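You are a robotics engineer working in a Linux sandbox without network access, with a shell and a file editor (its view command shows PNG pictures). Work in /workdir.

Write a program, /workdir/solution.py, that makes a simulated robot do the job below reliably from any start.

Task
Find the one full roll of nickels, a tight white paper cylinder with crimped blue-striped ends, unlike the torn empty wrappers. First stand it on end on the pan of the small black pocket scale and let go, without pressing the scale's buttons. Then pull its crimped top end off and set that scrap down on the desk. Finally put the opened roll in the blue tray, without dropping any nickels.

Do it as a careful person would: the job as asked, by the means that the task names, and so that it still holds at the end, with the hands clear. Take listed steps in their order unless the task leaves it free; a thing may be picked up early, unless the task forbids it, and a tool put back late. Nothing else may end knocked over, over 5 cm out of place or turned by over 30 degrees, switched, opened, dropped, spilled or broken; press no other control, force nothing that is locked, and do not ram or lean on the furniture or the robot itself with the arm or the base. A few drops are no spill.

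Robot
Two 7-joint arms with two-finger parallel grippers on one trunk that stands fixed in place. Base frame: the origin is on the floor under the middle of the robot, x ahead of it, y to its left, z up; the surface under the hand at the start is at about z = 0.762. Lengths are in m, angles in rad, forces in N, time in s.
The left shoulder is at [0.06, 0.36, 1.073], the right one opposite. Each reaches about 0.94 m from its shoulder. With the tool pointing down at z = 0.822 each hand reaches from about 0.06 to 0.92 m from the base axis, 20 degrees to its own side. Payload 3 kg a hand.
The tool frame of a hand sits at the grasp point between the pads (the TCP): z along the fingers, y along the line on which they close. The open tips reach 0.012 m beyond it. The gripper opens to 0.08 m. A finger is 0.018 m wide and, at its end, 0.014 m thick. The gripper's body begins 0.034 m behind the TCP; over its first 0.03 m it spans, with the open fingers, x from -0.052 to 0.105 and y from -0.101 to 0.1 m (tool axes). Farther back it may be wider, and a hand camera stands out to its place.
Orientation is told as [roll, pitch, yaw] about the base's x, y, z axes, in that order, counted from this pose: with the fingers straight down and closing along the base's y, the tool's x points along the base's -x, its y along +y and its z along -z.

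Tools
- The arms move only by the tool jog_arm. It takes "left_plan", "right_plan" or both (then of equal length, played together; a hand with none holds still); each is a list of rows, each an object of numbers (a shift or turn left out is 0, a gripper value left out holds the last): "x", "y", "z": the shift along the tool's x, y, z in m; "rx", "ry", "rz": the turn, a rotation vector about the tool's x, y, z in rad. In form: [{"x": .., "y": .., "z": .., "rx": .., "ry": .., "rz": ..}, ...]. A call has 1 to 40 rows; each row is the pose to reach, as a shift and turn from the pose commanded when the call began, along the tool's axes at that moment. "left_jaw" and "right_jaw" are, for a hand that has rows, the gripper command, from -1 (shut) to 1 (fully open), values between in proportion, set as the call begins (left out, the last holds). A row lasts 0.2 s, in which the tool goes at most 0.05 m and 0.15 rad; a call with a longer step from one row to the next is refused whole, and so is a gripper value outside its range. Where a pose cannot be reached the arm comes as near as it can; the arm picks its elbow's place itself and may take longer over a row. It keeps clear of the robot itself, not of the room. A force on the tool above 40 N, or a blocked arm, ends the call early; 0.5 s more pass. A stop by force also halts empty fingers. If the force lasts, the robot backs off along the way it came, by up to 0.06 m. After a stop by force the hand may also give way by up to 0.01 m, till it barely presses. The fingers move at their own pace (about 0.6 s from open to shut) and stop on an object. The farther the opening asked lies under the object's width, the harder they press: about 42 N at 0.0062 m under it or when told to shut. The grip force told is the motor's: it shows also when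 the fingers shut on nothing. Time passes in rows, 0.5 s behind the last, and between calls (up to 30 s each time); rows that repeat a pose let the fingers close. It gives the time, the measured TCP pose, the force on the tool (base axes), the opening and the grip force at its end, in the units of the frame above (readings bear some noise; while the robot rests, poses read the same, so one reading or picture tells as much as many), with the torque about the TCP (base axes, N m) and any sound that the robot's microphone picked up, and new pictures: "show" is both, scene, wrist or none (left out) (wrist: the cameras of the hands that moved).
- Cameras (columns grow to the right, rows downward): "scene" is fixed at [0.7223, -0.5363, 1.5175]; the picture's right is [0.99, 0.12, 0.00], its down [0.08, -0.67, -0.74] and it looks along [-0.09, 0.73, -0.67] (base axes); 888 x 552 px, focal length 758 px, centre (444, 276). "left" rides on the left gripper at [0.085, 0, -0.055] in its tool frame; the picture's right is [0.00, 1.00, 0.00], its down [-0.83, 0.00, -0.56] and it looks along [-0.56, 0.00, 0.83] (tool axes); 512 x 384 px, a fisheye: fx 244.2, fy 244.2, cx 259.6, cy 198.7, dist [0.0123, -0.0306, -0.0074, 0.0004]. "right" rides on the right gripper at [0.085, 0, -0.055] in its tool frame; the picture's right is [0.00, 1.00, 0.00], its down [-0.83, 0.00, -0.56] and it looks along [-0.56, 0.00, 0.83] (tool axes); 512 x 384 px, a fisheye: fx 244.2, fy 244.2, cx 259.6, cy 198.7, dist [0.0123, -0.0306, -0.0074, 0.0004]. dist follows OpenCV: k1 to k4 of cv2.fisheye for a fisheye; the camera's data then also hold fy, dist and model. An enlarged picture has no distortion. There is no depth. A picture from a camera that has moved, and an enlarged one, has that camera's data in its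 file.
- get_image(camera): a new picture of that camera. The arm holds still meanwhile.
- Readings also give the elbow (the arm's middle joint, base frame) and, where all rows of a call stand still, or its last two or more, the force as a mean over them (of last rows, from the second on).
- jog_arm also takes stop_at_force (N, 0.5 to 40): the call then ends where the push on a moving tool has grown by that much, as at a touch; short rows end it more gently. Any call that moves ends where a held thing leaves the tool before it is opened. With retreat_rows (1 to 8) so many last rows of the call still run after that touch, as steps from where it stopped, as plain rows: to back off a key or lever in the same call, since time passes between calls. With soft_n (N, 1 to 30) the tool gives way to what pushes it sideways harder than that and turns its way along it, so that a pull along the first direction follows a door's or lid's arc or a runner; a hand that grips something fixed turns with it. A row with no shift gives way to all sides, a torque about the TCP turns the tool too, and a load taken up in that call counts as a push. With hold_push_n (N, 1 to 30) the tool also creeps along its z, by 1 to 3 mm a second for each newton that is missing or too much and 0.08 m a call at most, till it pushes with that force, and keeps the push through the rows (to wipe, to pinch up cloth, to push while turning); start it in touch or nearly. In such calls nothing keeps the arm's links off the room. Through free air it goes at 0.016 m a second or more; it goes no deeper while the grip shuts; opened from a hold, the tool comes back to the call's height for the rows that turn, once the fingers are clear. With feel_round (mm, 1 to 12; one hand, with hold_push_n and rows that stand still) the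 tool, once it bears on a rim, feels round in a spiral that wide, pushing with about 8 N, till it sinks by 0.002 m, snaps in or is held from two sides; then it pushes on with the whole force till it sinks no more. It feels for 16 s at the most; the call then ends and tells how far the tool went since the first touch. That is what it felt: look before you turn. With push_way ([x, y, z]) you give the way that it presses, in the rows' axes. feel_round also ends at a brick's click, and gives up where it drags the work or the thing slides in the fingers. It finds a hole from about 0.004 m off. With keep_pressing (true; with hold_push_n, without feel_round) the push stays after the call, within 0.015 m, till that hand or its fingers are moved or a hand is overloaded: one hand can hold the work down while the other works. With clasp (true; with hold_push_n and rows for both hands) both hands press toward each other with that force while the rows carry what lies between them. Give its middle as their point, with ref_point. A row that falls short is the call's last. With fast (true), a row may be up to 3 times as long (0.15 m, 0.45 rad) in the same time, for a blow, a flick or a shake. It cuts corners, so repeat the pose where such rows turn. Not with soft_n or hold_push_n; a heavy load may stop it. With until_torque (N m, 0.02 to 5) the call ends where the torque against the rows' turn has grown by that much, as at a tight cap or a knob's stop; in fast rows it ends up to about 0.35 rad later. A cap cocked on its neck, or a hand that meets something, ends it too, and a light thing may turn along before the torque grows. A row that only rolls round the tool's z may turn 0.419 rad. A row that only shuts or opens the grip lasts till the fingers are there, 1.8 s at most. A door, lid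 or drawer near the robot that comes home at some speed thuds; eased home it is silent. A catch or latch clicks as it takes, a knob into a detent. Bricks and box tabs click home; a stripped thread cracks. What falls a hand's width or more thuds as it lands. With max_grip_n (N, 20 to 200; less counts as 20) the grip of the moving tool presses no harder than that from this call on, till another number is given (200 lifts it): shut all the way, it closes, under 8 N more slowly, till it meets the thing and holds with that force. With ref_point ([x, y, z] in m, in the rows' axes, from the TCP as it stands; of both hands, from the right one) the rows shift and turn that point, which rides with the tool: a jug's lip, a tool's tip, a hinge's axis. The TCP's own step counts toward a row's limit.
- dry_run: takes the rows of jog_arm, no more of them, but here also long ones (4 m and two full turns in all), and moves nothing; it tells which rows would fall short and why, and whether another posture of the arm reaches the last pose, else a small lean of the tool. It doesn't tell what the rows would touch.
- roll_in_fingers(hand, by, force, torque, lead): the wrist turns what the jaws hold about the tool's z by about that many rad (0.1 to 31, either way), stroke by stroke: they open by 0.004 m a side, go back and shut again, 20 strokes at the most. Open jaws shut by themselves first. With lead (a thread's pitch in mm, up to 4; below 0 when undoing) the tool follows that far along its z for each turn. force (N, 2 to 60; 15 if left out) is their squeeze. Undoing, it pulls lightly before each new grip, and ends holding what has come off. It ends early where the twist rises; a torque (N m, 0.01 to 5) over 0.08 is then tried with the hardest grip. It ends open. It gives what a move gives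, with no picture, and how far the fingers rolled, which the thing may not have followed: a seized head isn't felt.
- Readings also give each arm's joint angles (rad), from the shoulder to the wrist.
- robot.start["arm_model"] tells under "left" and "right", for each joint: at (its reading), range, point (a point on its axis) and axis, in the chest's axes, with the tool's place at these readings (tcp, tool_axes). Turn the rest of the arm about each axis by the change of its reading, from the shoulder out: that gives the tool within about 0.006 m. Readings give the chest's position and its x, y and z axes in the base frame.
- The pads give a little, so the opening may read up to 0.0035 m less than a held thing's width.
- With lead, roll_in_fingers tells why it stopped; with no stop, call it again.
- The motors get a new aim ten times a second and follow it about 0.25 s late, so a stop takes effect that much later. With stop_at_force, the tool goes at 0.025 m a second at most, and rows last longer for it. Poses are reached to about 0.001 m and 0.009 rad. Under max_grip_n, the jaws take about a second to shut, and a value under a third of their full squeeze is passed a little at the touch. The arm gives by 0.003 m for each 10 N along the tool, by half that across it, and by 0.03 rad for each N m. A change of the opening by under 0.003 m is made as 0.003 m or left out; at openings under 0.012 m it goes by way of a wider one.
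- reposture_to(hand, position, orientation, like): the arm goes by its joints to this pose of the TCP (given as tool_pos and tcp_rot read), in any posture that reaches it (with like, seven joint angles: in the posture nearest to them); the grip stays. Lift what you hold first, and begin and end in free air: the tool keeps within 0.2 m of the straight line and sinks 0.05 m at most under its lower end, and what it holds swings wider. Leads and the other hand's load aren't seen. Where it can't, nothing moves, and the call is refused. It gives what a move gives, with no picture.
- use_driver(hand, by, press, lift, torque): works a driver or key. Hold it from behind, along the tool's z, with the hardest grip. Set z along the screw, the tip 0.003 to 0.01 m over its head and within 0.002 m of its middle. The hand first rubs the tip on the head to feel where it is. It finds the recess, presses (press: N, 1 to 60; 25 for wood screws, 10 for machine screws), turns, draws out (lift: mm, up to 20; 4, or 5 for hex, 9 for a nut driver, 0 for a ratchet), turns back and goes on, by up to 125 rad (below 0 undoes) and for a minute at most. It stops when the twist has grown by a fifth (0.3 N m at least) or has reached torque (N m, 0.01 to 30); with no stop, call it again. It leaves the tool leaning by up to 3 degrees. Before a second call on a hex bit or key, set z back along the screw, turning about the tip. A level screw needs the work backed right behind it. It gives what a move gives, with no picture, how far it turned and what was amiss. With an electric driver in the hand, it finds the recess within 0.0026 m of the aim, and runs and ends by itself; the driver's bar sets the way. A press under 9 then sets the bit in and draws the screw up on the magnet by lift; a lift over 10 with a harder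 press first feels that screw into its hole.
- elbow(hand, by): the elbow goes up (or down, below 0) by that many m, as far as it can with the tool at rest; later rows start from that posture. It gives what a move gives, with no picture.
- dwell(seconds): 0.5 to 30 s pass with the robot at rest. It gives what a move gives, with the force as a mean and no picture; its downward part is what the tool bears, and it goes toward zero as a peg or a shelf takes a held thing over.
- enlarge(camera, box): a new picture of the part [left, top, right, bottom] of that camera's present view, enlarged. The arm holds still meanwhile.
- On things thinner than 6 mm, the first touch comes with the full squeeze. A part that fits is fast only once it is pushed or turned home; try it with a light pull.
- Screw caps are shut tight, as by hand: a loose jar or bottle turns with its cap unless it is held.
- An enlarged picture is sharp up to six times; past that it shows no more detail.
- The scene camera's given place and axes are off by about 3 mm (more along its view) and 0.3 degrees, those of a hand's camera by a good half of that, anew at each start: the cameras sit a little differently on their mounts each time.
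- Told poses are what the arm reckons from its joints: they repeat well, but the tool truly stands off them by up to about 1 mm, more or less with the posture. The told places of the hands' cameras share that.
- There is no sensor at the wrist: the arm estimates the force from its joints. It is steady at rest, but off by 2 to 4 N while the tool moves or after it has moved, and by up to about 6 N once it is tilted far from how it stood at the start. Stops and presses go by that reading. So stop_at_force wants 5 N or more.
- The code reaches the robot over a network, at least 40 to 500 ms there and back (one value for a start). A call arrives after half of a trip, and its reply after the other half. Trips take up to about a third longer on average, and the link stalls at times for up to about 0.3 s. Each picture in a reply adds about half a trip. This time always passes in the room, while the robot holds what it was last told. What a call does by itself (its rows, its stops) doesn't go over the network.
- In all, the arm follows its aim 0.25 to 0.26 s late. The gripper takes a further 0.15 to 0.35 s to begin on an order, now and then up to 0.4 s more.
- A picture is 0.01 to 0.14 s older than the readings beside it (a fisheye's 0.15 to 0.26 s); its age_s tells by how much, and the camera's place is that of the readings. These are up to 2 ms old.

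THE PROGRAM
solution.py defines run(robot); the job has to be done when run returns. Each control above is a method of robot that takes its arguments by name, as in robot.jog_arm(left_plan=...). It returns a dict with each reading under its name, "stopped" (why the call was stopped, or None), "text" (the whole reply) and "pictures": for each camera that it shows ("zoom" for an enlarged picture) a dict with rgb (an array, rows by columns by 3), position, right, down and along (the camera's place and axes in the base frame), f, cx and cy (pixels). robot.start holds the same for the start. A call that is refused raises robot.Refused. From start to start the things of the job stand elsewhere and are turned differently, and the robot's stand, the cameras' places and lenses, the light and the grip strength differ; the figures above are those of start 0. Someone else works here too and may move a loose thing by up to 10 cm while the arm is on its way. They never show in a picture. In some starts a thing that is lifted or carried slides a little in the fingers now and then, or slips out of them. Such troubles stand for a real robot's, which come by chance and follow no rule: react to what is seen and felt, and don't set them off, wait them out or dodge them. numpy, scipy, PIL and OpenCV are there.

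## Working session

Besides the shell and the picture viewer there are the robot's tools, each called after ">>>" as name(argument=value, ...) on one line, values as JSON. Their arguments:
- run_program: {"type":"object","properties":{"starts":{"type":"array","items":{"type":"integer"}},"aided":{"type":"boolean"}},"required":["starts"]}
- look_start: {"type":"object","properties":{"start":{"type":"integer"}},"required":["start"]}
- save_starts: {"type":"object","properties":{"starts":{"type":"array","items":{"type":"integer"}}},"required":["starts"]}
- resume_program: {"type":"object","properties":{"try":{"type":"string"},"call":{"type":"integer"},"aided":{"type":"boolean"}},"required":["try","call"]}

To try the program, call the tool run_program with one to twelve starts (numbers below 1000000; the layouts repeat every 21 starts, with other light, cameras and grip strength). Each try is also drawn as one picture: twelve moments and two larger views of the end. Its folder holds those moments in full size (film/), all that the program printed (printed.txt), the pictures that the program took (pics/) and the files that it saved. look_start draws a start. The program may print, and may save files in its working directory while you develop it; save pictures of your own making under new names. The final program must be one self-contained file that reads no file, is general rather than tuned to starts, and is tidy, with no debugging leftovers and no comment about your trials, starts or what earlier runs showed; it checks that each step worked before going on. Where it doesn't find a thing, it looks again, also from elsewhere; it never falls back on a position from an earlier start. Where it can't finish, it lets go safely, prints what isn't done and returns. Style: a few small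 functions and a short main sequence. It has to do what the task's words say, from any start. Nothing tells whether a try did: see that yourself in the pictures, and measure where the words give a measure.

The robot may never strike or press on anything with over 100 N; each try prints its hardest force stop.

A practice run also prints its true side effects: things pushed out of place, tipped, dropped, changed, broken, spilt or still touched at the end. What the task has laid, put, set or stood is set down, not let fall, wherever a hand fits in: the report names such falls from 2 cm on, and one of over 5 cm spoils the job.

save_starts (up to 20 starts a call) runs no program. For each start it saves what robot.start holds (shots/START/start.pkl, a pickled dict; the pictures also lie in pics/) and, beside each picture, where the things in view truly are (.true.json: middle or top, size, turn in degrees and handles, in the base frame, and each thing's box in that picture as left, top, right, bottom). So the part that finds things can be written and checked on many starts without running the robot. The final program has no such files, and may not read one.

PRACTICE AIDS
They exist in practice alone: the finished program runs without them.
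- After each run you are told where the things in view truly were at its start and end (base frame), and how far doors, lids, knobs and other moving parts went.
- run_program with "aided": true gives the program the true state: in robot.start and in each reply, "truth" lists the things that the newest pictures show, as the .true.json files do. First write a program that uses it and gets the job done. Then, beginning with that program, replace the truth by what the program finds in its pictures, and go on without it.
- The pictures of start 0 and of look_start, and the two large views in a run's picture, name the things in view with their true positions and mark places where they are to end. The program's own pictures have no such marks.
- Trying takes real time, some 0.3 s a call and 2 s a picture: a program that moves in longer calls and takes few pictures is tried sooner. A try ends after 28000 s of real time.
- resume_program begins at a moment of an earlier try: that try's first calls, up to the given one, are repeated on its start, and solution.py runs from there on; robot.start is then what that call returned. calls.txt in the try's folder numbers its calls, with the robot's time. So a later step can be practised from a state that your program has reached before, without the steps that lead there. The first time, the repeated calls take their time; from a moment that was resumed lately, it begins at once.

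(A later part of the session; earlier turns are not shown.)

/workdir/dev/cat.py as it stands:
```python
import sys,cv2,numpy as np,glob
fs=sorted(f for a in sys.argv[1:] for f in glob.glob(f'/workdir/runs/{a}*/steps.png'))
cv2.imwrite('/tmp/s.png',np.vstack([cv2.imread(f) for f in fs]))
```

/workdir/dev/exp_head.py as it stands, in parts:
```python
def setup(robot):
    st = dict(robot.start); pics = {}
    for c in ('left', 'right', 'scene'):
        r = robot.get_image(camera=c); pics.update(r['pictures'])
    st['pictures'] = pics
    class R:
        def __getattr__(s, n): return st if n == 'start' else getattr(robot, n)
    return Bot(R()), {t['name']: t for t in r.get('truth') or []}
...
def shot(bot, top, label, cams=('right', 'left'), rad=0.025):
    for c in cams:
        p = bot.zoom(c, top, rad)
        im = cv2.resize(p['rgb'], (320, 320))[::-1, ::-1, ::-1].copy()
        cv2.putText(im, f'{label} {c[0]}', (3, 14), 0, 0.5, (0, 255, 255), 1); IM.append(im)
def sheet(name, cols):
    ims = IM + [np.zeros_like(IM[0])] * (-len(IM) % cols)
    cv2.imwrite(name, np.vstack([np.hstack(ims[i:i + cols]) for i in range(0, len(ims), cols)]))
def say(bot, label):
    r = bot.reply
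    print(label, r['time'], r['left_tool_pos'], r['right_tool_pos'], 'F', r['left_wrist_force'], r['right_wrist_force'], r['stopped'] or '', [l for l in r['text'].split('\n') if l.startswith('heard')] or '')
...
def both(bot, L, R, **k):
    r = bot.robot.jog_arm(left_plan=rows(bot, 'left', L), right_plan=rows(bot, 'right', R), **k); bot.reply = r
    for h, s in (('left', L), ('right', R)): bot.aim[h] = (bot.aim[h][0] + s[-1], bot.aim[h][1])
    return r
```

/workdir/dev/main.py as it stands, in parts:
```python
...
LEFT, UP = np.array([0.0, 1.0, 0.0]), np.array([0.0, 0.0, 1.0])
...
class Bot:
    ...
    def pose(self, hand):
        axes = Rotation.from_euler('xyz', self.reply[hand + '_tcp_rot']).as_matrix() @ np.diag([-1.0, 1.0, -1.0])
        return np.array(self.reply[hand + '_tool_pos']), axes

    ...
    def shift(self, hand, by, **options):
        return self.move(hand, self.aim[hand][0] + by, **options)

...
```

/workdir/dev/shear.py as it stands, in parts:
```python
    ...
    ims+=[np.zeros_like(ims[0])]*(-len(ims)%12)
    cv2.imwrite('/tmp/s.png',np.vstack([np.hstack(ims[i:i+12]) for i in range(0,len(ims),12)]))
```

View /tmp/f.png

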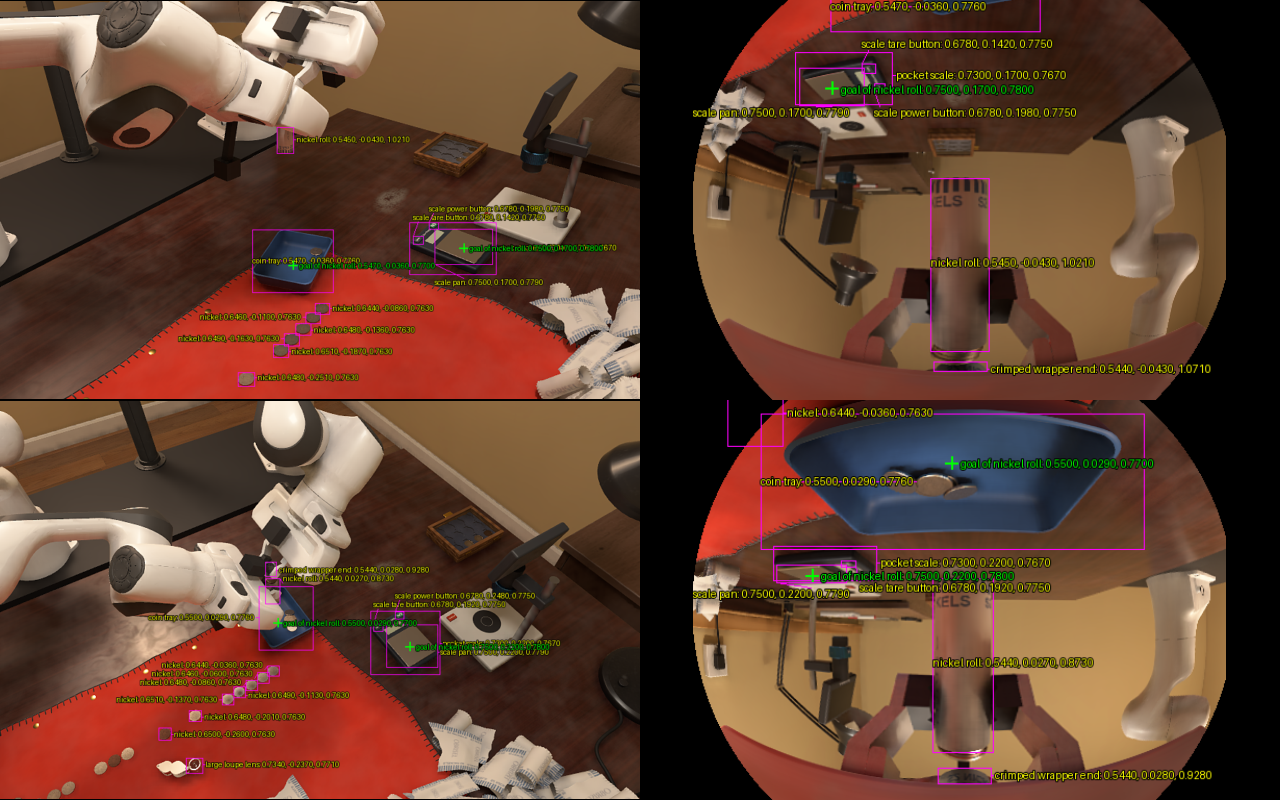

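```bash
cd /workdir && for d in runs/027* runs/031* runs/032*; do [ -f $d/out.txt ] && echo $(basename $d) $(grep -E "(pull_end_off.hold_roll.jaws|pinch_and_pull.jaws)" $d/out.txt | sed -E 's/.*gap ([0-9.]+) ([0-9.]+).*/\1 \2/' | head -2); done; cat dev/kin.py; python3 -c "import mujoco" 2>&1 | tail -1; nproc; which gcc g++ cc clang
```

```text
027_start21001 0.0235 25.4 0.0228 24.5
027_start21006 0.0231 35.8 0.0225 36.6
027_start21009 0.0232 21.2 0.0226 21.2
027_start21014 0.0232 28.0 0.0226 27.9
027_start21017 0.0233 20.2 0.0226 20.8
027_start21020 0.0231 38.5 0.0221 38.7
import sys; sys.path.insert(0,'dev')
from lib0 import *
from scipy.optimize import least_squares
st=pickle.load(open('shots/0/start.pkl','rb'));AM=st['arm_model'];CH=np.array([0,0,1.073])
def fk(h,q):
    m=AM[h];R=np.eye(3);t=np.zeros(3);pts=[]
    for i in range(7):
        a=np.array(m['axis'][i]);a/=np.linalg.norm(a);p=np.array(m['point'][i]);pts.append(R@p+t+CH)
        Ri=Rot.from_rotvec(a*(q[i]-m['at'][i])).as_matrix()
        t=t+R@(p-Ri@p);R=R@Ri
    return R@np.array(m['tcp'])+t+CH,R@np.array(m['tool_axes']).T,pts
def ik(h,p,R,q0,w=0.003):
    rg=np.array(AM[h]['range']);q0=np.clip(q0,rg[:,0]+.06,rg[:,1]-.06)
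    def f(q):
        a,b,_=fk(h,q);return np.r_[a-p,0.3*Rot.from_matrix(b@R.T).as_rotvec(),w*(q-q0)]
    r=least_squares(f,q0,bounds=(rg[:,0]+.05,rg[:,1]-.05));return r.x,np.linalg.norm(r.fun[:6])
def side(az,g,high=True):
    az,g=np.radians([az,g]);z=[np.cos(az)*np.cos(g),np.sin(az)*np.cos(g),-np.sin(g)]
    return frame(z,[0,0,1 if high else -1])
if __name__=='__main__':
    q=np.array([0.3,0.5,0.1,1.5,0,2.0,-2.9])
    for n,p,azs in [('roll',[0.873,-0.057,0.807],[0,20,40]),('roll far',[0.93,0.06,0.807],[0,20,40]),('pan',[0.75,0.17,0.825],[10,37,60]),('pan2',[0.75,0.22,0.825],[10,37,60]),('tray',[0.55,0.03,0.811],[20,40,60,90,120]),('tray2',[0.54,-0.2,0.811],[0,20,40,60,90,120]),('meet',[0.55,0,0.92],[45,60,90])]:
        for az in azs:
            qq,e=ik('right',np.array(p),side(az,35),q);pts=fk('right',qq)[2]
            print(n,az,qq.round(2),round(e,4),'wrist',pts[4].round(3),'elbow',pts[3].round(3))
    q=np.array(AM['left']['at'])
    for az in (-135,-120,-90,-60):
      for hi in (False,True):
        qq,e=ik('left',np.array([0.55,0,0.95]),side(az,15,hi),q+[0,0,0,0,0,0,-3*hi]);pts=fk('left',qq)[2]
        print('pull',az,hi,qq.round(2),round(e,4),'wrist',pts[4].round(3),'elbow',pts[3].round(3))
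2which: no gcc in (/usr/local/sbin:/usr/local/bin:/usr/sbin:/usr/bin:/sbin:/bin)
which: no g++ in (/usr/local/sbin:/usr/local/bin:/usr/sbin:/usr/bin:/sbin:/bin)
which: no cc in (/usr/local/sbin:/usr/local/bin:/usr/sbin:/usr/bin:/sbin:/bin)
which: no clang in (/usr/local/sbin:/usr/local/bin:/usr/sbin:/usr/bin:/sbin:/bin)
```

```bash
cd /workdir && cat > dev/exp_a2.py <<'E'

def run(robot):
    bot, T = setup(robot)
    up = lambda zs: [z * UP for z in zs]
    both(bot, up([-0.04, -0.08]), up([-0.04, -0.08]))
    both(bot, up([0.05, 0.15, 0.20, 0.20, 0.20]), up([0.05, 0.15, 0.001, -0.05, -0.07]), fast=True); say(bot, 'a2')
    bot.shift('left', (-0.27 + 0.012) * UP, step=0.04); say(bot, 'near')
    top = bot.pose('right')[0] + 0.02 * UP + 0.006 * LEFT
    shot(bot, top, '', rad=0.022)
    sheet('steps.png', 1)
E
cat dev/main.py dev/exp_head.py dev/exp_a2.py > solution.py
cat > dev/row.py <<'E'
import sys,cv2,numpy as np,glob
ims=[]
for f in sorted(f for a in sys.argv[1:] for f in glob.glob(f'/workdir/runs/{a}*/steps.png')):
    im=cv2.imread(f);im=cv2.resize(im,None,fx=160/320,fy=160/320,interpolation=cv2.INTER_AREA)
    cv2.putText(im,f.split('/')[-2].replace('start',''),(3,im.shape[0]-5),0,0.45,(0,255,0),1);ims.append(im)
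cv2.imwrite('/tmp/s.png',np.hstack(ims))
E
```

```text
(no output)
```

>>> resume_program(try="036_start161989", call=47)

```text
start 161989: the program ran to its end; ended at 61 s after 8 calls; force stops 2, the hardest at 55 N; side effects: roll is still touched; roll/cap is still touched; rollcoin is still touched; rollcoin is still touched; rollcoin was dropped, not set down; rollcoin was dropped, not set down; picture: runs/041_start161989/film.png
truly, at the start (base frame, m): nickel roll middle [0.873, -0.057, 0.803], turned -90.0 degrees; scale pan top [0.75, 0.17, 0.78], turned -90.0 degrees; coin tray middle [0.547, -0.036, 0.776], turned -70.0 degrees; scale power button middle [0.678, 0.198, 0.775], slid to -0.0 (shut 0.0, open 0.002); scale tare button middle [0.678, 0.142, 0.775], slid to -0.0 (shut 0.0, open 0.002); focus ring middle [0.788, 0.34, 0.896], turned to 0.0 degrees (shut 0.0, open 180.0); pocket scale middle [0.73, 0.17, 0.767], turned -90.0 degrees; scale pan middle [0.75, 0.17, 0.779], slid to 0.0 (shut 0.0, open 0.003); microscope power button middle [0.742, 0.285, 0.777], slid to -0.0 (shut 0.0, open 0.002); coin microscope middle [0.8, 0.34, 0.896], turned -90.0 degrees; nickel middle [0.648, -0.251, 0.763], turned -90.0 degrees; nickel middle [0.65, -0.31, 0.763], turned -80.0 degrees; coin case lid middle [0.569, 0.485, 0.785], turned to -0.0 degrees (shut 0.0, open 105.0); nickel middle [0.602, 0.469, 0.773], turned -70.0 degrees; nickel middle [0.651, -0.187, 0.763], turned -10.0 degrees; nickel middle [0.65, -0.377, 0.763], turned -100.0 degrees
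truly, at the end (base frame, m): nickel roll middle [0.549, -0.049, 1.045], turned -29.0 degrees; scale pan top [0.75, 0.17, 0.78], turned -90.0 degrees; coin tray middle [0.547, -0.036, 0.776], turned -70.0 degrees; crimped wrapper end middle [0.549, -0.035, 1.082], turned -25.0 degrees; nickel middle [0.644, -0.086, 0.763], turned -15.0 degrees; nickel middle [0.646, -0.11, 0.763], turned -20.0 degrees; nickel middle [0.648, -0.136, 0.763], turned -12.0 degrees; nickel middle [0.649, -0.163, 0.763], turned -5.0 degrees; nickel middle [0.651, -0.187, 0.763], turned -10.0 degrees; scale tare button middle [0.678, 0.142, 0.775], slid to -0.0 (shut 0.0, open 0.002); nickel middle [0.648, -0.251, 0.763], turned -90.0 degrees; scale power button middle [0.678, 0.198, 0.775], slid to -0.0 (shut 0.0, open 0.002); pocket scale middle [0.73, 0.17, 0.767], turned -90.0 degrees; scale pan middle [0.75, 0.17, 0.779], slid to 0.0 (shut 0.0, open 0.003); nickel middle [0.65, -0.31, 0.763], turned -80.0 degrees; large loupe lens middle [0.734, -0.287, 0.771], turned to -145.0 degrees (shut 0.0, open -170.0)
truly, parts that move: scale power button slides from 0 (shut) to 2 (open) mm: -0 at the start, -0 to -0 on the way, -0 at the end; scale tare button slides from 0 (shut) to 2 (open) mm: -0 at the start, -0 to -0 on the way, -0 at the end; focus ring turns from 0 (shut) to 180 (open) degrees: 0 at the start, 0 to 0 on the way, 0 at the end; scale pan slides from 0 (shut) to 3 (open) mm: 0 at the start, 0 to 0 on the way, 0 at the end; microscope power button slides from 0 (shut) to 2 (open) mm: -0 at the start, -0 to -0 on the way, -0 at the end; coin case lid turns from 0 (shut) to 105 (open) degrees: -0 at the start, -0 to -0 on the way, -0 at the end; large loupe lens turns from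 0 (shut) to -170 (open) degrees: -145 at the start, -145 to -145 on the way, -145 at the end
a2 59.5 [0.5461, -0.0326, 1.1496] [0.547, -0.0452, 1.0766] F [-0.8, 2.6, -2.4] [1.5, -0.3, -1.2] stopped in row 4 (right hand): the force on the tool passed its limit at 55 N (the readings are from after the stop); the commanded pose is now the measured one ['heard: thud, thud']
near 60.7 [0.5488, -0.0287, 1.084] [0.5493, -0.0479, 1.0654] F [-0.1, 2.0, -3.9] [-0.4, -0.7, -1.3] stopped in row 4 (left hand): the force on the tool passed its limit at 40 N (the readings are from after the stop); the commanded pose is now the measured one ['heard: thud, thud']
```

>>> resume_program(try="037_start352484", call=47)

```text
start 352484: the program ran to its end; ended at 75 s after 8 calls; force stops 2, the hardest at 40 N; side effects: roll is still touched; roll/cap is still touched; picture: runs/042_start352484/film.png
truly, at the start (base frame, m): nickel roll middle [0.873, -0.007, 0.803], turned -90.0 degrees; scale pan top [0.75, 0.22, 0.78], turned -90.0 degrees; coin tray middle [0.55, 0.029, 0.776], turned 180.0 degrees; nickel middle [0.648, -0.201, 0.763], turned -90.0 degrees; nickel middle [0.65, -0.26, 0.763], turned -80.0 degrees; small loupe lens middle [0.713, -0.278, 0.771], turned to -0.0 degrees (shut 0.0, open -170.0); nickel middle [0.651, -0.137, 0.763], turned -10.0 degrees; nickel middle [0.65, -0.327, 0.763], turned -100.0 degrees; folding loupe middle [0.72, -0.269, 0.771], turned -90.0 degrees; large loupe lens middle [0.734, -0.237, 0.771], turned to -145.0 degrees (shut 0.0, open -170.0); nickel middle [0.649, -0.113, 0.763], turned -5.0 degrees; nickel middle [0.649, -0.35, 0.763], turned -75.0 degrees; nickel middle [0.649, -0.373, 0.763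], turned -85.0 degrees; nickel middle [0.648, -0.086, 0.763], turned -12.0 degrees; nickel middle [0.646, -0.06, 0.763], turned -20.0 degrees; nickel middle [0.644, -0.036, 0.763], turned -15.0 degrees
truly, at the end (base frame, m): nickel roll middle [0.547, 0.026, 1.043], turned -30.0 degrees; scale pan top [0.75, 0.22, 0.78], turned -90.0 degrees; coin tray middle [0.55, 0.029, 0.776], turned 180.0 degrees; crimped wrapper end middle [0.546, 0.032, 1.083], turned -30.0 degrees; nickel middle [0.644, -0.036, 0.763], turned -15.0 degrees; nickel middle [0.646, -0.06, 0.763], turned -20.0 degrees; nickel middle [0.648, -0.086, 0.763], turned -12.0 degrees; nickel middle [0.649, -0.113, 0.763], turned -5.0 degrees; nickel middle [0.651, -0.137, 0.763], turned -10.0 degrees; scale tare button middle [0.678, 0.192, 0.775], slid to -0.0 (shut 0.0, open 0.002); nickel middle [0.648, -0.201, 0.763], turned -90.0 degrees; scale power button middle [0.678, 0.248, 0.775], slid to -0.0 (shut 0.0, open 0.002); pocket scale middle [0.73, 0.22, 0.767], turned -90.0 degrees; scale pan middle [0.75, 0.22, 0.779], slid to 0.0 (shut 0.0, open 0.003); nickel middle [0.65, -0.26, 0.763], turned -80.0 degrees; large loupe lens middle [0.734, -0.237, 0.771], turned to -145.0 degrees (shut 0.0, open -170.0)
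truly, parts that move: small loupe lens turns from 0 (shut) to -170 (open) degrees: -0 at the start, -0 to -0 on the way, -0 at the end; large loupe lens turns from 0 (shut) to -170 (open) degrees: -145 at the start, -145 to -145 on the way, -145 at the end; scale power button slides from 0 (shut) to 2 (open) mm: -0 at the start, -0 to -0 on the way, -0 at the end; focus ring turns from 0 (shut) to 180 (open) degrees: 0 at the start, 0 to 0 on the way, 0 at the end; scale tare button slides from 0 (shut) to 2 (open) mm: -0 at the start, -0 to -0 on the way, -0 at the end; coin case lid turns from 0 (shut) to 105 (open) degrees: -0 at the start, -0 to -0 on the way, -0 at the end; scale pan slides from 0 (shut) to 3 (open) mm: 0 at the start, 0 to 2.9 on the way, 0 at the end; microscope power button slides from 0 (shut) to 2 (open) mm: -0 at the start, -0 to -0 on the way, -0 at the end
a2 72.2 [0.5463, 0.0332, 1.1433] [0.5479, 0.02, 1.0723] F [3.2, 1.5, 4.1] [-0.4, -2.5, -6.5] stopped in row 4 (right hand): the force on the tool passed its limit at 40 N (the readings are from after the stop) (hand on the other arm); the commanded pose is now the measured one 
near 73.6 [0.5454, 0.0338, 1.0853] [0.5474, 0.0209, 1.0675] F [0.7, -0.1, 2.5] [-0.5, 0.0, -4.2] stopped in row 4 (left hand): the force on the tool passed its limit at 40 N (the readings are from after the stop) (hand on the other arm); the commanded pose is now the measured one
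```

>>> resume_program(try="037_start861304", call=47)

```text
start 861304: the program ran to its end; ended at 91 s after 8 calls; force stops 2, the hardest at 40 N; side effects: roll is still touched; roll/cap is still touched; picture: runs/043_start861304/film.png
truly, at the start (base frame, m): nickel roll middle [0.873, -0.057, 0.803], turned -90.0 degrees; scale pan top [0.75, 0.17, 0.78], turned -90.0 degrees; coin tray middle [0.529, -0.037, 0.776], turned -91.0 degrees; scale power button middle [0.678, 0.198, 0.775], slid to -0.0 (shut 0.0, open 0.002); focus ring middle [0.788, 0.34, 0.896], turned to 0.0 degrees (shut 0.0, open 180.0); scale tare button middle [0.678, 0.142, 0.775], slid to -0.0 (shut 0.0, open 0.002); microscope power button middle [0.742, 0.285, 0.777], slid to -0.0 (shut 0.0, open 0.002); coin microscope middle [0.8, 0.34, 0.896], turned -90.0 degrees; pocket scale middle [0.73, 0.17, 0.767], turned -90.0 degrees; scale pan middle [0.75, 0.17, 0.779], slid to 0.0 (shut 0.0, open 0.003); coin case lid middle [0.569, 0.485, 0.785], turned to -0.0 degrees (shut 0.0, open 105.0); nickel middle [0.602, 0.469, 0.773], turned -70.0 degrees; nickel middle [0.648, -0.251, 0.763], turned -90.0 degrees; coin case middle [0.57, 0.485, 0.77], turned -90.0 degrees; nickel middle [0.65, -0.31, 0.763], turned -80.0 degrees; nickel middle [0.651, -0.187, 0.763], turned -10.0 degrees
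truly, at the end (base frame, m): nickel roll middle [0.525, -0.035, 1.039], turned -30.0 degrees; scale pan top [0.75, 0.17, 0.78], turned -90.0 degrees; coin tray middle [0.529, -0.037, 0.776], turned -91.0 degrees; crimped wrapper end middle [0.526, -0.035, 1.09], turned -25.0 degrees; nickel middle [0.644, -0.086, 0.763], turned -15.0 degrees; nickel middle [0.646, -0.11, 0.763], turned -20.0 degrees; nickel middle [0.648, -0.136, 0.763], turned -12.0 degrees; nickel middle [0.649, -0.163, 0.763], turned -5.0 degrees; nickel middle [0.651, -0.187, 0.763], turned -10.0 degrees; scale tare button middle [0.678, 0.142, 0.775], slid to -0.0 (shut 0.0, open 0.002); nickel middle [0.648, -0.251, 0.763], turned -90.0 degrees; scale power button middle [0.678, 0.198, 0.775], slid to -0.0 (shut 0.0, open 0.002); pocket scale middle [0.73, 0.17, 0.767], turned -90.0 degrees; nickel middle [0.65, -0.31, 0.763], turned -80.0 degrees; scale pan middle [0.75, 0.17, 0.779], slid to 0.0 (shut 0.0, open 0.003); large loupe lens middle [0.734, -0.287, 0.771], turned to -145.0 degrees (shut 0.0, open -170.0)
truly, parts that move: scale power button slides from 0 (shut) to 2 (open) mm: -0 at the start, -0 to -0 on the way, -0 at the end; focus ring turns from 0 (shut) to 180 (open) degrees: 0 at the start, 0 to 0 on the way, 0 at the end; scale tare button slides from 0 (shut) to 2 (open) mm: -0 at the start, -0 to -0 on the way, -0 at the end; microscope power button slides from 0 (shut) to 2 (open) mm: -0 at the start, -0 to -0 on the way, -0 at the end; scale pan slides from 0 (shut) to 3 (open) mm: 0 at the start, 0 to 2.7 on the way, 0 at the end; coin case lid turns from 0 (shut) to 105 (open) degrees: -0 at the start, -0 to -0 on the way, -0 at the end; large loupe lens turns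 from 0 (shut) to -170 (open) degrees: -145 at the start, -145 to -145 on the way, -145 at the end
a2 87.1 [0.5246, -0.0345, 1.1436] [0.5263, -0.0464, 1.0761] F [-0.6, 0.4, -1.1] [-1.5, 2.5, -2.9] stopped in row 4 (left hand): the force on the tool passed its limit at 40 N (the readings are from after the stop) (hand on the other arm); the commanded pose is now the measured one 
near 88.7 [0.5253, -0.0343, 1.0955] [0.5254, -0.0447, 1.0628] F [-2.2, 2.4, 3.4] [-1.7, 1.8, -2.7] stopped in row 4 (right hand): the force on the tool passed its limit at 40 N (the readings are from after the stop); the commanded pose is now the measured one
```

>>> resume_program(try="036_start400314", call=47)

```text
start 400314: the program ran to its end; ended at 70 s after 8 calls; force stops 0; side effects: roll is still touched; roll/cap is still touched; picture: runs/044_start400314/film.png
truly, at the start (base frame, m): nickel roll middle [0.873, -0.057, 0.803], turned -90.0 degrees; scale pan top [0.75, 0.17, 0.78], turned -90.0 degrees; coin tray middle [0.548, -0.111, 0.776], turned 49.0 degrees; focus ring middle [0.788, 0.34, 0.896], turned to 0.0 degrees (shut 0.0, open 180.0); scale power button middle [0.678, 0.198, 0.775], slid to -0.0 (shut 0.0, open 0.002); coin microscope middle [0.8, 0.34, 0.896], turned -90.0 degrees; scale tare button middle [0.678, 0.142, 0.775], slid to -0.0 (shut 0.0, open 0.002); scale pan middle [0.75, 0.17, 0.779], slid to 0.0 (shut 0.0, open 0.003); pocket scale middle [0.73, 0.17, 0.767], turned -90.0 degrees; microscope power button middle [0.742, 0.285, 0.777], slid to -0.0 (shut 0.0, open 0.002); nickel middle [0.648, -0.251, 0.763], turned -90.0 degrees; crimped wrapper end middle [0.875, -0.058, 0.836], turned -90.0 degrees; nickel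 middle [0.65, -0.31, 0.763], turned -80.0 degrees; nickel middle [0.651, -0.187, 0.763], turned -10.0 degrees; torn coin wrapper middle [0.95, 0.127, 0.779], turned -90.0 degrees; nickel middle [0.602, 0.469, 0.773], turned -70.0 degrees
truly, at the end (base frame, m): nickel roll middle [0.547, -0.104, 0.867], turned -21.0 degrees; scale pan top [0.75, 0.17, 0.78], turned -90.0 degrees; coin tray middle [0.548, -0.111, 0.776], turned 49.0 degrees; crimped wrapper end middle [0.547, -0.12, 0.906], turned -15.0 degrees; nickel middle [0.646, -0.11, 0.763], turned -20.0 degrees; nickel middle [0.644, -0.086, 0.763], turned -15.0 degrees; nickel middle [0.648, -0.136, 0.763], turned -12.0 degrees; nickel middle [0.649, -0.163, 0.763], turned -5.0 degrees; nickel middle [0.651, -0.187, 0.763], turned -10.0 degrees; nickel middle [0.648, -0.251, 0.763], turned -90.0 degrees; nickel middle [0.65, -0.31, 0.763], turned -80.0 degrees; large loupe lens middle [0.734, -0.287, 0.771], turned to -145.0 degrees (shut 0.0, open -170.0); folding loupe middle [0.72, -0.319, 0.771], turned -90.0 degrees; small loupe lens middle [0.713, -0.328, 0.771], turned to -0.0 degrees (shut 0.0, open -170.0); scale tare button middle [0.678, 0.142, 0.775], slid to -0.0 (shut 0.0, open 0.002); nickel middle [0.65, -0.377, 0.763], turned -100.0 degrees
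truly, parts that move: focus ring turns from 0 (shut) to 180 (open) degrees: 0 at the start, 0 to 0 on the way, 0 at the end; scale power button slides from 0 (shut) to 2 (open) mm: -0 at the start, -0 to -0 on the way, -0 at the end; scale tare button slides from 0 (shut) to 2 (open) mm: -0 at the start, -0 to -0 on the way, -0 at the end; scale pan slides from 0 (shut) to 3 (open) mm: 0 at the start, 0 to 2.6 on the way, 0 at the end; microscope power button slides from 0 (shut) to 2 (open) mm: -0 at the start, -0 to -0 on the way, -0 at the end; coin case lid turns from 0 (shut) to 105 (open) degrees: -0 at the start, -0 to -0 on the way, -0 at the end; large loupe lens turns from 0 (shut) to -170 (open) degrees: -145 at the start, -145 to -145 on the way, -145 at the end; small loupe lens turns from 0 (shut) to -170 (open) degrees: -0 at the start, -0 to -0 on the way, -0 at the end
a2 67.6 [0.5475, -0.101, 1.1934] [0.5478, -0.1118, 0.8781] F [-0.5, -1.4, 1.8] [1.1, -1.6, 0.2]  ['heard: thud, thud']
near 69.9 [0.5474, -0.102, 0.9344] [0.5476, -0.1117, 0.878] F [0.4, -0.9, 2.0] [1.7, -1.2, -2.4] stopped in row 7 (left hand): the held thing left the tool; the commanded pose is now the measured one
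```

```bash
cd /workdir && python3 dev/row.py 04[1-4]
```

```text
(no output)
```

View /tmp/s.png

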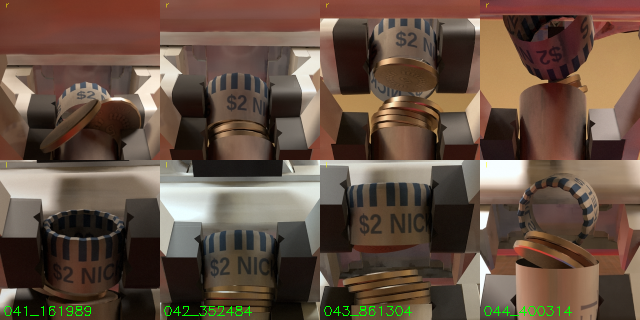

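```bash
cd /workdir && cp dev/main.py solution.py && cat -n dev/main.py | sed -n 1,330p
```

```text
     1	"""Weigh a roll of nickels, pull its crimped end off and stand it in the blue tray.
     2	
     3	The right hand holds the roll upright throughout; the left hand looks on and pulls the end off.
     4	Things are found by fitting their shapes to the pictures. A roll is six numbers: its centre and
     5	the unit vector to its top. The place of the pan or the tray is (x, y, yaw).
     6	"""
     7	import cv2
     8	import numpy as np
     9	from scipy.spatial.transform import Rotation
    10	
    11	HANDS = ('left', 'right')
    12	LEFT, UP = np.array([0.0, 1.0, 0.0]), np.array([0.0, 0.0, 1.0])
    13	RIGHT_SHOULDER = np.array([0.06, -0.36])
    14	HANDY = np.array([0.5, 0.2, 0.762])  # where the left hand works with ease
    15	DESK, TRAY_FLOOR, TRAY_RIM, PAN = 0.762, 0.767, 0.790, 0.780  # heights
    16	RADIUS, LENGTH, BAND, STRIPES = 0.0114, 0.0794, 0.005, 18  # the roll and its striped ends
    17	BUTTON = (-0.072, 0.028)  # the scale's green button, from the middle of its pan
    18	STANDPOINTS = {'left': ((0.50, 0.30, 72), (0.46, 0.16, 88), (0.58, 0.16, 72), (0.44, 0.34, 88)),  # x, y, pitch
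    19	               'right': ((0.50, -0.18, 72), (0.46, -0.10, 88), (0.62, -0.10, 72), (0.60, -0.32, 72))}
    20	TRIES = 5
    21	RANDOM = np.random.default_rng(0)
    22	
    23	
    24	class Setback(Exception):
    25	    """A step did not work and may be tried again."""
    26	
    27	
    28	# ---------------------------------------------------------------- geometry
    29	
    30	def unit(v):
    31	    return v / np.maximum(np.linalg.norm(v, axis=-1, keepdims=True), 1e-9)
    32	
    33	
    34	def apart(a, b):
    35	    return np.linalg.norm(a[:2] - b[:2])
    36	
    37	
    38	def heading(azimuth):
    39	    return np.array([np.cos(np.radians(azimuth)), np.sin(np.radians(azimuth)), 0.0])
    40	
    41	
    42	def outward(point):
    43	    """Azimuth in degrees from the right shoulder to a point."""
    44	    x, y = point[:2] - RIGHT_SHOULDER
    45	    return np.degrees(np.arctan2(y, x))
    46	
    47	
    48	def pointing(azimuth, pitch):
    49	    """Tool axes for fingers that point `pitch` degrees below level, with the camera underneath."""
    50	    cos, sin = np.cos(np.radians(pitch)), np.sin(np.radians(pitch))
    51	    x, z = -sin * heading(azimuth) - cos * UP, cos * heading(azimuth) - sin * UP
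    52	    return np.c_[x, np.cross(z, x), z]
    53	
    54	
    55	def foot_of(roll):
    56	    return roll[:3] - roll[3:] * LENGTH / 2
    57	
    58	
    59	def lean_of(roll):
    60	    return np.degrees(np.arccos(np.clip(roll[5], -1, 1)))
    61	
    62	
    63	def grid(xs, ys, z):
    64	    return np.stack(np.broadcast_arrays(xs[:, None], ys, z), -1)
    65	
    66	
    67	def placed(places, points):
    68	    """Points given in a flat thing's own frame, for each of its places."""
    69	    points = np.asarray(points)
    70	    flat = places[:, :1] + 1j * places[:, 1:2] + np.exp(1j * places[:, 2:]) * (points[:, 0] + 1j * points[:, 1])
    71	    return np.stack(np.broadcast_arrays(flat.real, flat.imag, points[:, 2]), -1)
    72	
    73	
    74	def border(half_x, half_y, z):
    75	    return [(half_x * a, half_y * b, z)
    76	            for s in np.linspace(-0.8, 0.8, 6) for a, b in ((s, -1), (s, 1), (-1, s), (1, s))]
    77	
    78	
    79	# ---------------------------------------------------------------- the robot
    80	
    81	class Bot:
    82	    """The robot in base-frame terms, with what is known of the roll and the tray."""
    83	
    84	    def __init__(self, robot):
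    85	        self.robot, self.reply = robot, robot.start
    86	        self.aim = {hand: self.pose(hand) for hand in HANDS}
    87	        self.views = {name: (picture, self.aim.get(name)) for name, picture in robot.start['pictures'].items()}
    88	        self.heard = ''
    89	        self.tray = None
    90	        self.standing = None  # the roll where it last stood
    91	        self.grip = None  # the roll in the right tool's frame
    92	        self.ends = 2  # the striped ends that the roll has
    93	        self.pinch_height = 0.005  # of the left grasp point above the roll's top
    94	
    95	    def pose(self, hand):
    96	        axes = Rotation.from_euler('xyz', self.reply[hand + '_tcp_rot']).as_matrix() @ np.diag([-1.0, 1.0, -1.0])
    97	        return np.array(self.reply[hand + '_tool_pos']), axes
    98	
    99	    def holds(self, hand):
   100	        return self.reply[hand + '_grip_force'] > 8 and 0.012 < self.reply[hand + '_finger_gap'] < 0.028
   101	
   102	    def tension(self):
   103	        return (self.reply['right_wrist_force'][2] - self.reply['left_wrist_force'][2]) / 2
   104	
   105	    def follow(self, paths, **options):
   106	        """Take hands through rows of base-frame shifts and turns; tell whether they got to the end."""
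   107	        for hand, path in paths.items():
   108	            origin, axes = self.aim[hand]
   109	            rows = (path.reshape(-1, 3) @ axes).reshape(-1, 6).tolist()
   110	            options[hand + '_plan'] = [dict(zip(('x', 'y', 'z', 'rx', 'ry', 'rz'), row)) for row in rows]
   111	        self.reply = self.robot.jog_arm(**{key: value for key, value in options.items() if value is not None})
   112	        self.heard += ''.join(line for line in self.reply['text'].splitlines() if line.startswith('heard'))
   113	        for hand, path in paths.items():
   114	            origin, axes = self.aim[hand]
   115	            self.aim[hand] = origin + path[-1, :3], Rotation.from_rotvec(path[-1, 3:]).as_matrix() @ axes
   116	        short = max(np.linalg.norm(self.pose(hand)[0] - self.aim[hand][0]) for hand in paths)
   117	        if self.reply['stopped'] or short > 0.008:
   118	            self.aim = {hand: self.pose(hand) for hand in HANDS}
   119	            return False
   120	        return True
   121	
   122	    def move(self, hand, position, axes=None, step=0.035, pause=0, jaw=None, stop=None):
   123	        """Go straight to a pose, and tell whether the hand got there."""
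   124	        shift = position - self.aim[hand][0]
   125	        turn = np.zeros(3) if axes is None else Rotation.from_matrix(axes @ self.aim[hand][1].T).as_rotvec()
   126	        count = int(min(max(np.linalg.norm(shift) / step, np.linalg.norm(turn) / 0.09) + 1, 40 - pause))
   127	        path = np.outer(np.minimum(np.arange(1, count + pause + 1) / count, 1), np.r_[shift, turn])
   128	        return self.follow({hand: path}, stop_at_force=stop, **{hand + '_jaw': jaw})
   129	
   130	    def shift(self, hand, by, **options):
   131	        return self.move(hand, self.aim[hand][0] + by, **options)
   132	
   133	    def jaws(self, hand, opening):
   134	        self.shift(hand, 0, jaw=opening, pause=5)
   135	
   136	    def look(self, camera):
   137	        return prepared(self.robot.get_image(camera=camera)['pictures'][camera])
   138	
   139	    def camera(self, name):
   140	        """A camera's data at the present pose, without taking a picture."""
   141	        picture, then = self.views[name]
   142	        if then is None:
   143	            return picture
   144	        position, axes = self.pose(name)
   145	        turn = axes @ then[1].T
   146	        return dict(picture, position=position + turn @ (picture['position'] - then[0]),
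   147	                    **{key: turn @ picture[key] for key in ('right', 'down', 'along')})
   148	
   149	    def zoom(self, name, point, radius):
   150	        """An enlarged picture of a ball round a point, or None if that is out of view."""
   151	        camera = self.camera(name)
   152	        size = np.array(camera['rgb'].shape[1::-1])
   153	        middle = np.ravel(pixels(camera, point[None]))
   154	        half = camera['f'] * np.arctan(radius / np.linalg.norm(point - camera['position']))
   155	        if (middle < 0).any() or (middle > size).any():
   156	            return None
   157	        box = np.r_[np.maximum(middle - half, 0), np.minimum(middle + half, size)].astype(int).tolist()
   158	        return prepared(self.robot.enlarge(camera=name, box=box)['pictures']['zoom'])
   159	
   160	    def held(self):
   161	        position, axes = self.pose('right')
   162	        return np.r_[position + axes @ self.grip[:3], axes @ self.grip[3:]]
   163	
   164	    def note_held(self, roll):
   165	        """Remember how the roll sits in the right hand; the pads centre it sideways."""
   166	        position, axes = self.pose('right')
   167	        self.grip = np.r_[(roll[:3] - position) @ axes * [1, 0, 1], unit(roll[3:] @ axes * [1, 0, 1])]
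   168	
   169	
   170	# ---------------------------------------------------------------- seeing
   171	
   172	def prepared(picture):
   173	    """Add logarithmic colours, balanced so that the brightest things in the picture are white."""
   174	    log = np.log(cv2.GaussianBlur(np.float32(picture['rgb']), (0, 0), 0.7) + 10)
   175	    unclipped = log[log.max(-1) <= max(np.log(260), np.median(log.max(-1)))]
   176	    white = np.median(unclipped[unclipped[:, 1] >= np.percentile(unclipped[:, 1], 95)], axis=0)
   177	    return dict(picture, log=log - white)
   178	
   179	
   180	def pixels(picture, points):
   181	    """Where points show in a picture; those behind the gripper's body or fingers fall far outside."""
   182	    axes = np.float32([picture['right'], picture['down'], picture['along']])
   183	    x, y, z = np.moveaxis(np.float32(points - picture['position']) @ axes.T, -1, 0)
   184	    if picture.get('model') == 'fisheye':
   185	        off_axis = np.maximum(np.hypot(x, y), 1e-9)
   186	        angle = np.minimum(np.arctan2(off_axis, z), 1.4)
   187	        scale = angle * np.polyval(np.float32([*picture['dist'][::-1], 1]), angle ** 2) / off_axis
   188	    else:
   189	        scale = 1 / np.maximum(z, 1e-4)
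   190	    hidden = (y > 0.78 * z) | (y > 0.25 * z) & (y < 0.55 * z) & picture.get('between_fingers', False)
   191	    scale = picture['f'] * np.where(hidden, 1e4, scale)
   192	    return np.float32(picture['cx'] + x * scale), np.float32(picture['cy'] + y * scale)
   193	
   194	
   195	def colours(picture, points):
   196	    """Logarithmic colours at a table of points, NaN where they are out of sight."""
   197	    return cv2.remap(picture['log'], *pixels(picture, points), cv2.INTER_LINEAR, borderValue=(np.nan,) * 3)
   198	
   199	
   200	def soft(contrast, scale):
   201	    return np.nan_to_num(np.tanh(contrast / scale))
   202	
   203	
   204	def blue(seen):
   205	    return np.clip(np.nan_to_num(seen[..., 2] - seen[..., 0] - 0.2) / 0.25, 0, 1)
   206	
   207	
   208	def green(seen):
   209	    return np.clip(np.nan_to_num(seen[..., 1] - np.maximum(seen[..., 0], seen[..., 2])) / 0.12, 0, 1)
   210	
   211	
   212	def climb(score, start, spread, rounds):
   213	    """Maximise score(guesses, tolerance) by the cross-entropy method, with a shrinking tolerance."""
   214	    mean, cover = start, np.diag(np.square(spread))
   215	    for k in range(rounds):
   216	        guesses = RANDOM.multivariate_normal(mean, cover, 400, method='eigh')
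   217	        scores = score(guesses, 0.003 * 0.8 ** k)
   218	        best = guesses[np.argsort(-scores)[:30]]
   219	        mean, cover = best.mean(0), 0.8 * np.cov(best.T) + 0.3 * cover
   220	    return mean, scores.max()
   221	
   222	
   223	def on_roll(picture, rolls, along, across, front):
   224	    """Colours at points along each roll's axis, across it and toward the camera."""
   225	    centres, axes = rolls[:, :3], unit(rolls[:, 3:])
   226	    side = unit(np.cross(axes, picture['position'] - centres))
   227	    local = np.stack(np.broadcast_arrays(along[:, None], across, front), -1)
   228	    points = centres[:, None] + local.reshape(-1, 3) @ np.stack([axes, side, np.cross(side, axes)], 1)
   229	    return colours(picture, points).reshape(len(rolls), *local.shape)
   230	
   231	
   232	def roll_outline(picture, rolls, margin):
   233	    """How sharply both long sides stand out, and how mottled the paper and the ground beside it are."""
   234	    across = np.array([-RADIUS - margin, RADIUS + margin, -RADIUS + margin, RADIUS - margin])
   235	    seen = on_roll(picture, rolls, np.linspace(-0.036, 0.036, 16), across, 0)
   236	    outside, inside = seen[:, :, :2], seen[:, :, 2:]
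   237	    sharp = np.sqrt(soft(np.linalg.norm(outside - inside, axis=-1), 0.6).mean(1).prod(1))
   238	    mottled = sum(np.linalg.norm(part.std((1, 2)), axis=-1) for part in (outside[:, :8], inside[:, 3:-3]))
   239	    return sharp, np.tanh(np.nan_to_num(mottled, nan=9) / 0.8)
   240	
   241	
   242	def roll_bands(picture, rolls, margin):
   243	    """How purely striped the foot and the top are, and how much darker than the paper between."""
   244	    turn = np.linspace(-2.5, 2.5, 20, endpoint=False) * 2 * np.pi / STRIPES
   245	    inset = np.array([BAND / 2, BAND - min(margin, 0.002), BAND + margin, 0.014])
   246	    along = np.r_[inset - LENGTH / 2, LENGTH / 2 - inset]
   247	    rings = on_roll(picture, rolls, along, RADIUS * np.sin(turn), RADIUS * np.cos(turn))[..., 0].reshape(-1, 2, 4, 20)
   248	    purity = np.nan_to_num(np.abs(rings @ np.exp(1j * STRIPES * turn)) / 10 / (np.sqrt(2) * rings.std(-1) + 0.05))
   249	    level = rings.mean(-1)
   250	    return purity[..., :3] @ [0.5, 0.5, -0.5], soft(level[..., 3] - level[..., 0], 0.3).mean(1)
   251	
   252	
   253	def fit_roll(picture, guess, ends, lean):
   254	    """The roll near a guess, or None unless it shows its outline and so many striped ends."""
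   255	    finest = 1.3 * np.linalg.norm(guess[:3] - picture['position']) / picture['f']
   256	
   257	    def score(rolls, tolerance):
   258	        margin = max(tolerance, finest)
   259	        stripes, dark = roll_bands(picture, rolls, margin)
   260	        sharp = roll_outline(picture, rolls, margin)[0]
   261	        return sharp + np.maximum(stripes, 0.3).mean(1) + 0.5 * dark * (tolerance > 0.0015)
   262	
   263	    for shift in (0.006, 0.003, 0.012):
   264	        roll = climb(score, guess, np.repeat([shift, lean], 3), 18)[0]
   265	        roll = np.r_[roll[:3], unit(roll[3:])]
   266	        stripes = roll_bands(picture, roll[None], finest)[0][0]
   267	        if stripes[:ends].min() > 0.42 and roll_outline(picture, roll[None], finest + 0.0003)[0][0] > 0.28:
   268	            return roll
   269	    return None
   270	
   271	
   272	def close_look(bot, camera, guess, ends, between_fingers=False, lean=0.07):
   273	    picture = bot.zoom(camera, guess[:3], 0.06)
   274	    return picture and fit_roll(dict(picture, between_fingers=between_fingers), guess, ends, lean)
   275	
   276	
   277	def spot_roll(bot, camera):
   278	    """The roll where it last stood, or else a plain standing cylinder that proves to have its stripes."""
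   279	    roll = None if bot.standing is None else close_look(bot, camera, bot.standing, bot.ends)
   280	    if roll is not None:
   281	        return roll
   282	    picture = bot.look(camera)
   283	    centres = grid(np.arange(0.35, 1.0, 0.003), np.arange(-0.55, 0.55, 0.003), DESK + LENGTH / 2).reshape(-1, 3)
   284	    rolls = np.c_[centres, np.tile(UP, (len(centres), 1))]
   285	    scores = np.concatenate([np.subtract(*roll_outline(picture, part, 0.004)) for part in np.array_split(rolls, 20)])
   286	    for _ in range(4):
   287	        guess = rolls[scores.argmax()]
   288	        roll = close_look(bot, camera, guess, bot.ends)
   289	        if roll is not None:
   290	            return roll
   291	        scores[np.linalg.norm(centres - guess[:3], axis=1) < 0.025] = -np.inf
   292	    return None
   293	
   294	
   295	def tray_score(picture, places, tolerance):
   296	    """A blue rectangle of the tray's size."""
   297	    inside, outside, floor = (blue(colours(picture, placed(places, border(0.063 + grow, 0.048 + grow, TRAY_RIM))))
   298	                              for grow in (-0.003 - tolerance, 0.003 + tolerance, -0.025))
   299	    return 0.8 * (inside * (1 - outside)).mean(1) + 0.2 * floor.mean(1)
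   300	
   301	
   302	def scale_score(picture, places, tolerance):
   303	    """A green button, a bright display and a square pan that is brighter than the case round it."""
   304	    def seen(points):
   305	        return colours(picture, placed(places, points))
   306	
   307	    button = green(seen([(BUTTON[0] + a, BUTTON[1] + b, 0.775) for a in (-0.003, 0.003) for b in (-0.004, 0.004)]))
   308	    display, before, behind = (seen([(a, b, 0.774) for b in (-0.015, 0, 0.015)])[..., 1]
   309	                               for a in (-0.054, -0.064, -0.044))
   310	    pan, case = (seen(border(half, half, PAN))[..., 1] for half in (0.032 - tolerance, 0.036))
   311	    marks = button, soft(display - np.maximum(before, behind), 0.3), soft(pan - case, 0.3)
   312	    return sum(mark.mean(1) for mark in marks) / 3
   313	
   314	
   315	def fit_flat(picture, score, colour, mark, least):
   316	    """The place of a flat thing that shows a colour at a mark of its own, or None."""
   317	    points = grid(np.arange(0.3, 1.0, 0.002), np.arange(-0.55, 0.55, 0.002), PAN)
   318	    spots = points[cv2.blur(colour(colours(picture, points)), (3, 3)) > 0.5]
   319	    if not len(spots):
   320	        return None
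   321	    places = np.c_[RANDOM.choice(spots, 20000)[:, :2], RANDOM.uniform(-np.pi, np.pi, 20000)]
   322	    places[:, :2] = placed(places, [(-mark[0], -mark[1], 0)])[:, 0, :2]
   323	    start = places[score(picture, places, 0.004).argmax()]
   324	    place, best = climb(lambda guesses, tolerance: score(picture, guesses, tolerance), start, [0.004, 0.004, 0.08], 8)
   325	    return place if best > least else None
   326	
   327	
   328	def spot_tray(bot, camera):
   329	    return fit_flat(bot.look(camera), tray_score, blue, (0, 0), 0.62)
   330	
```

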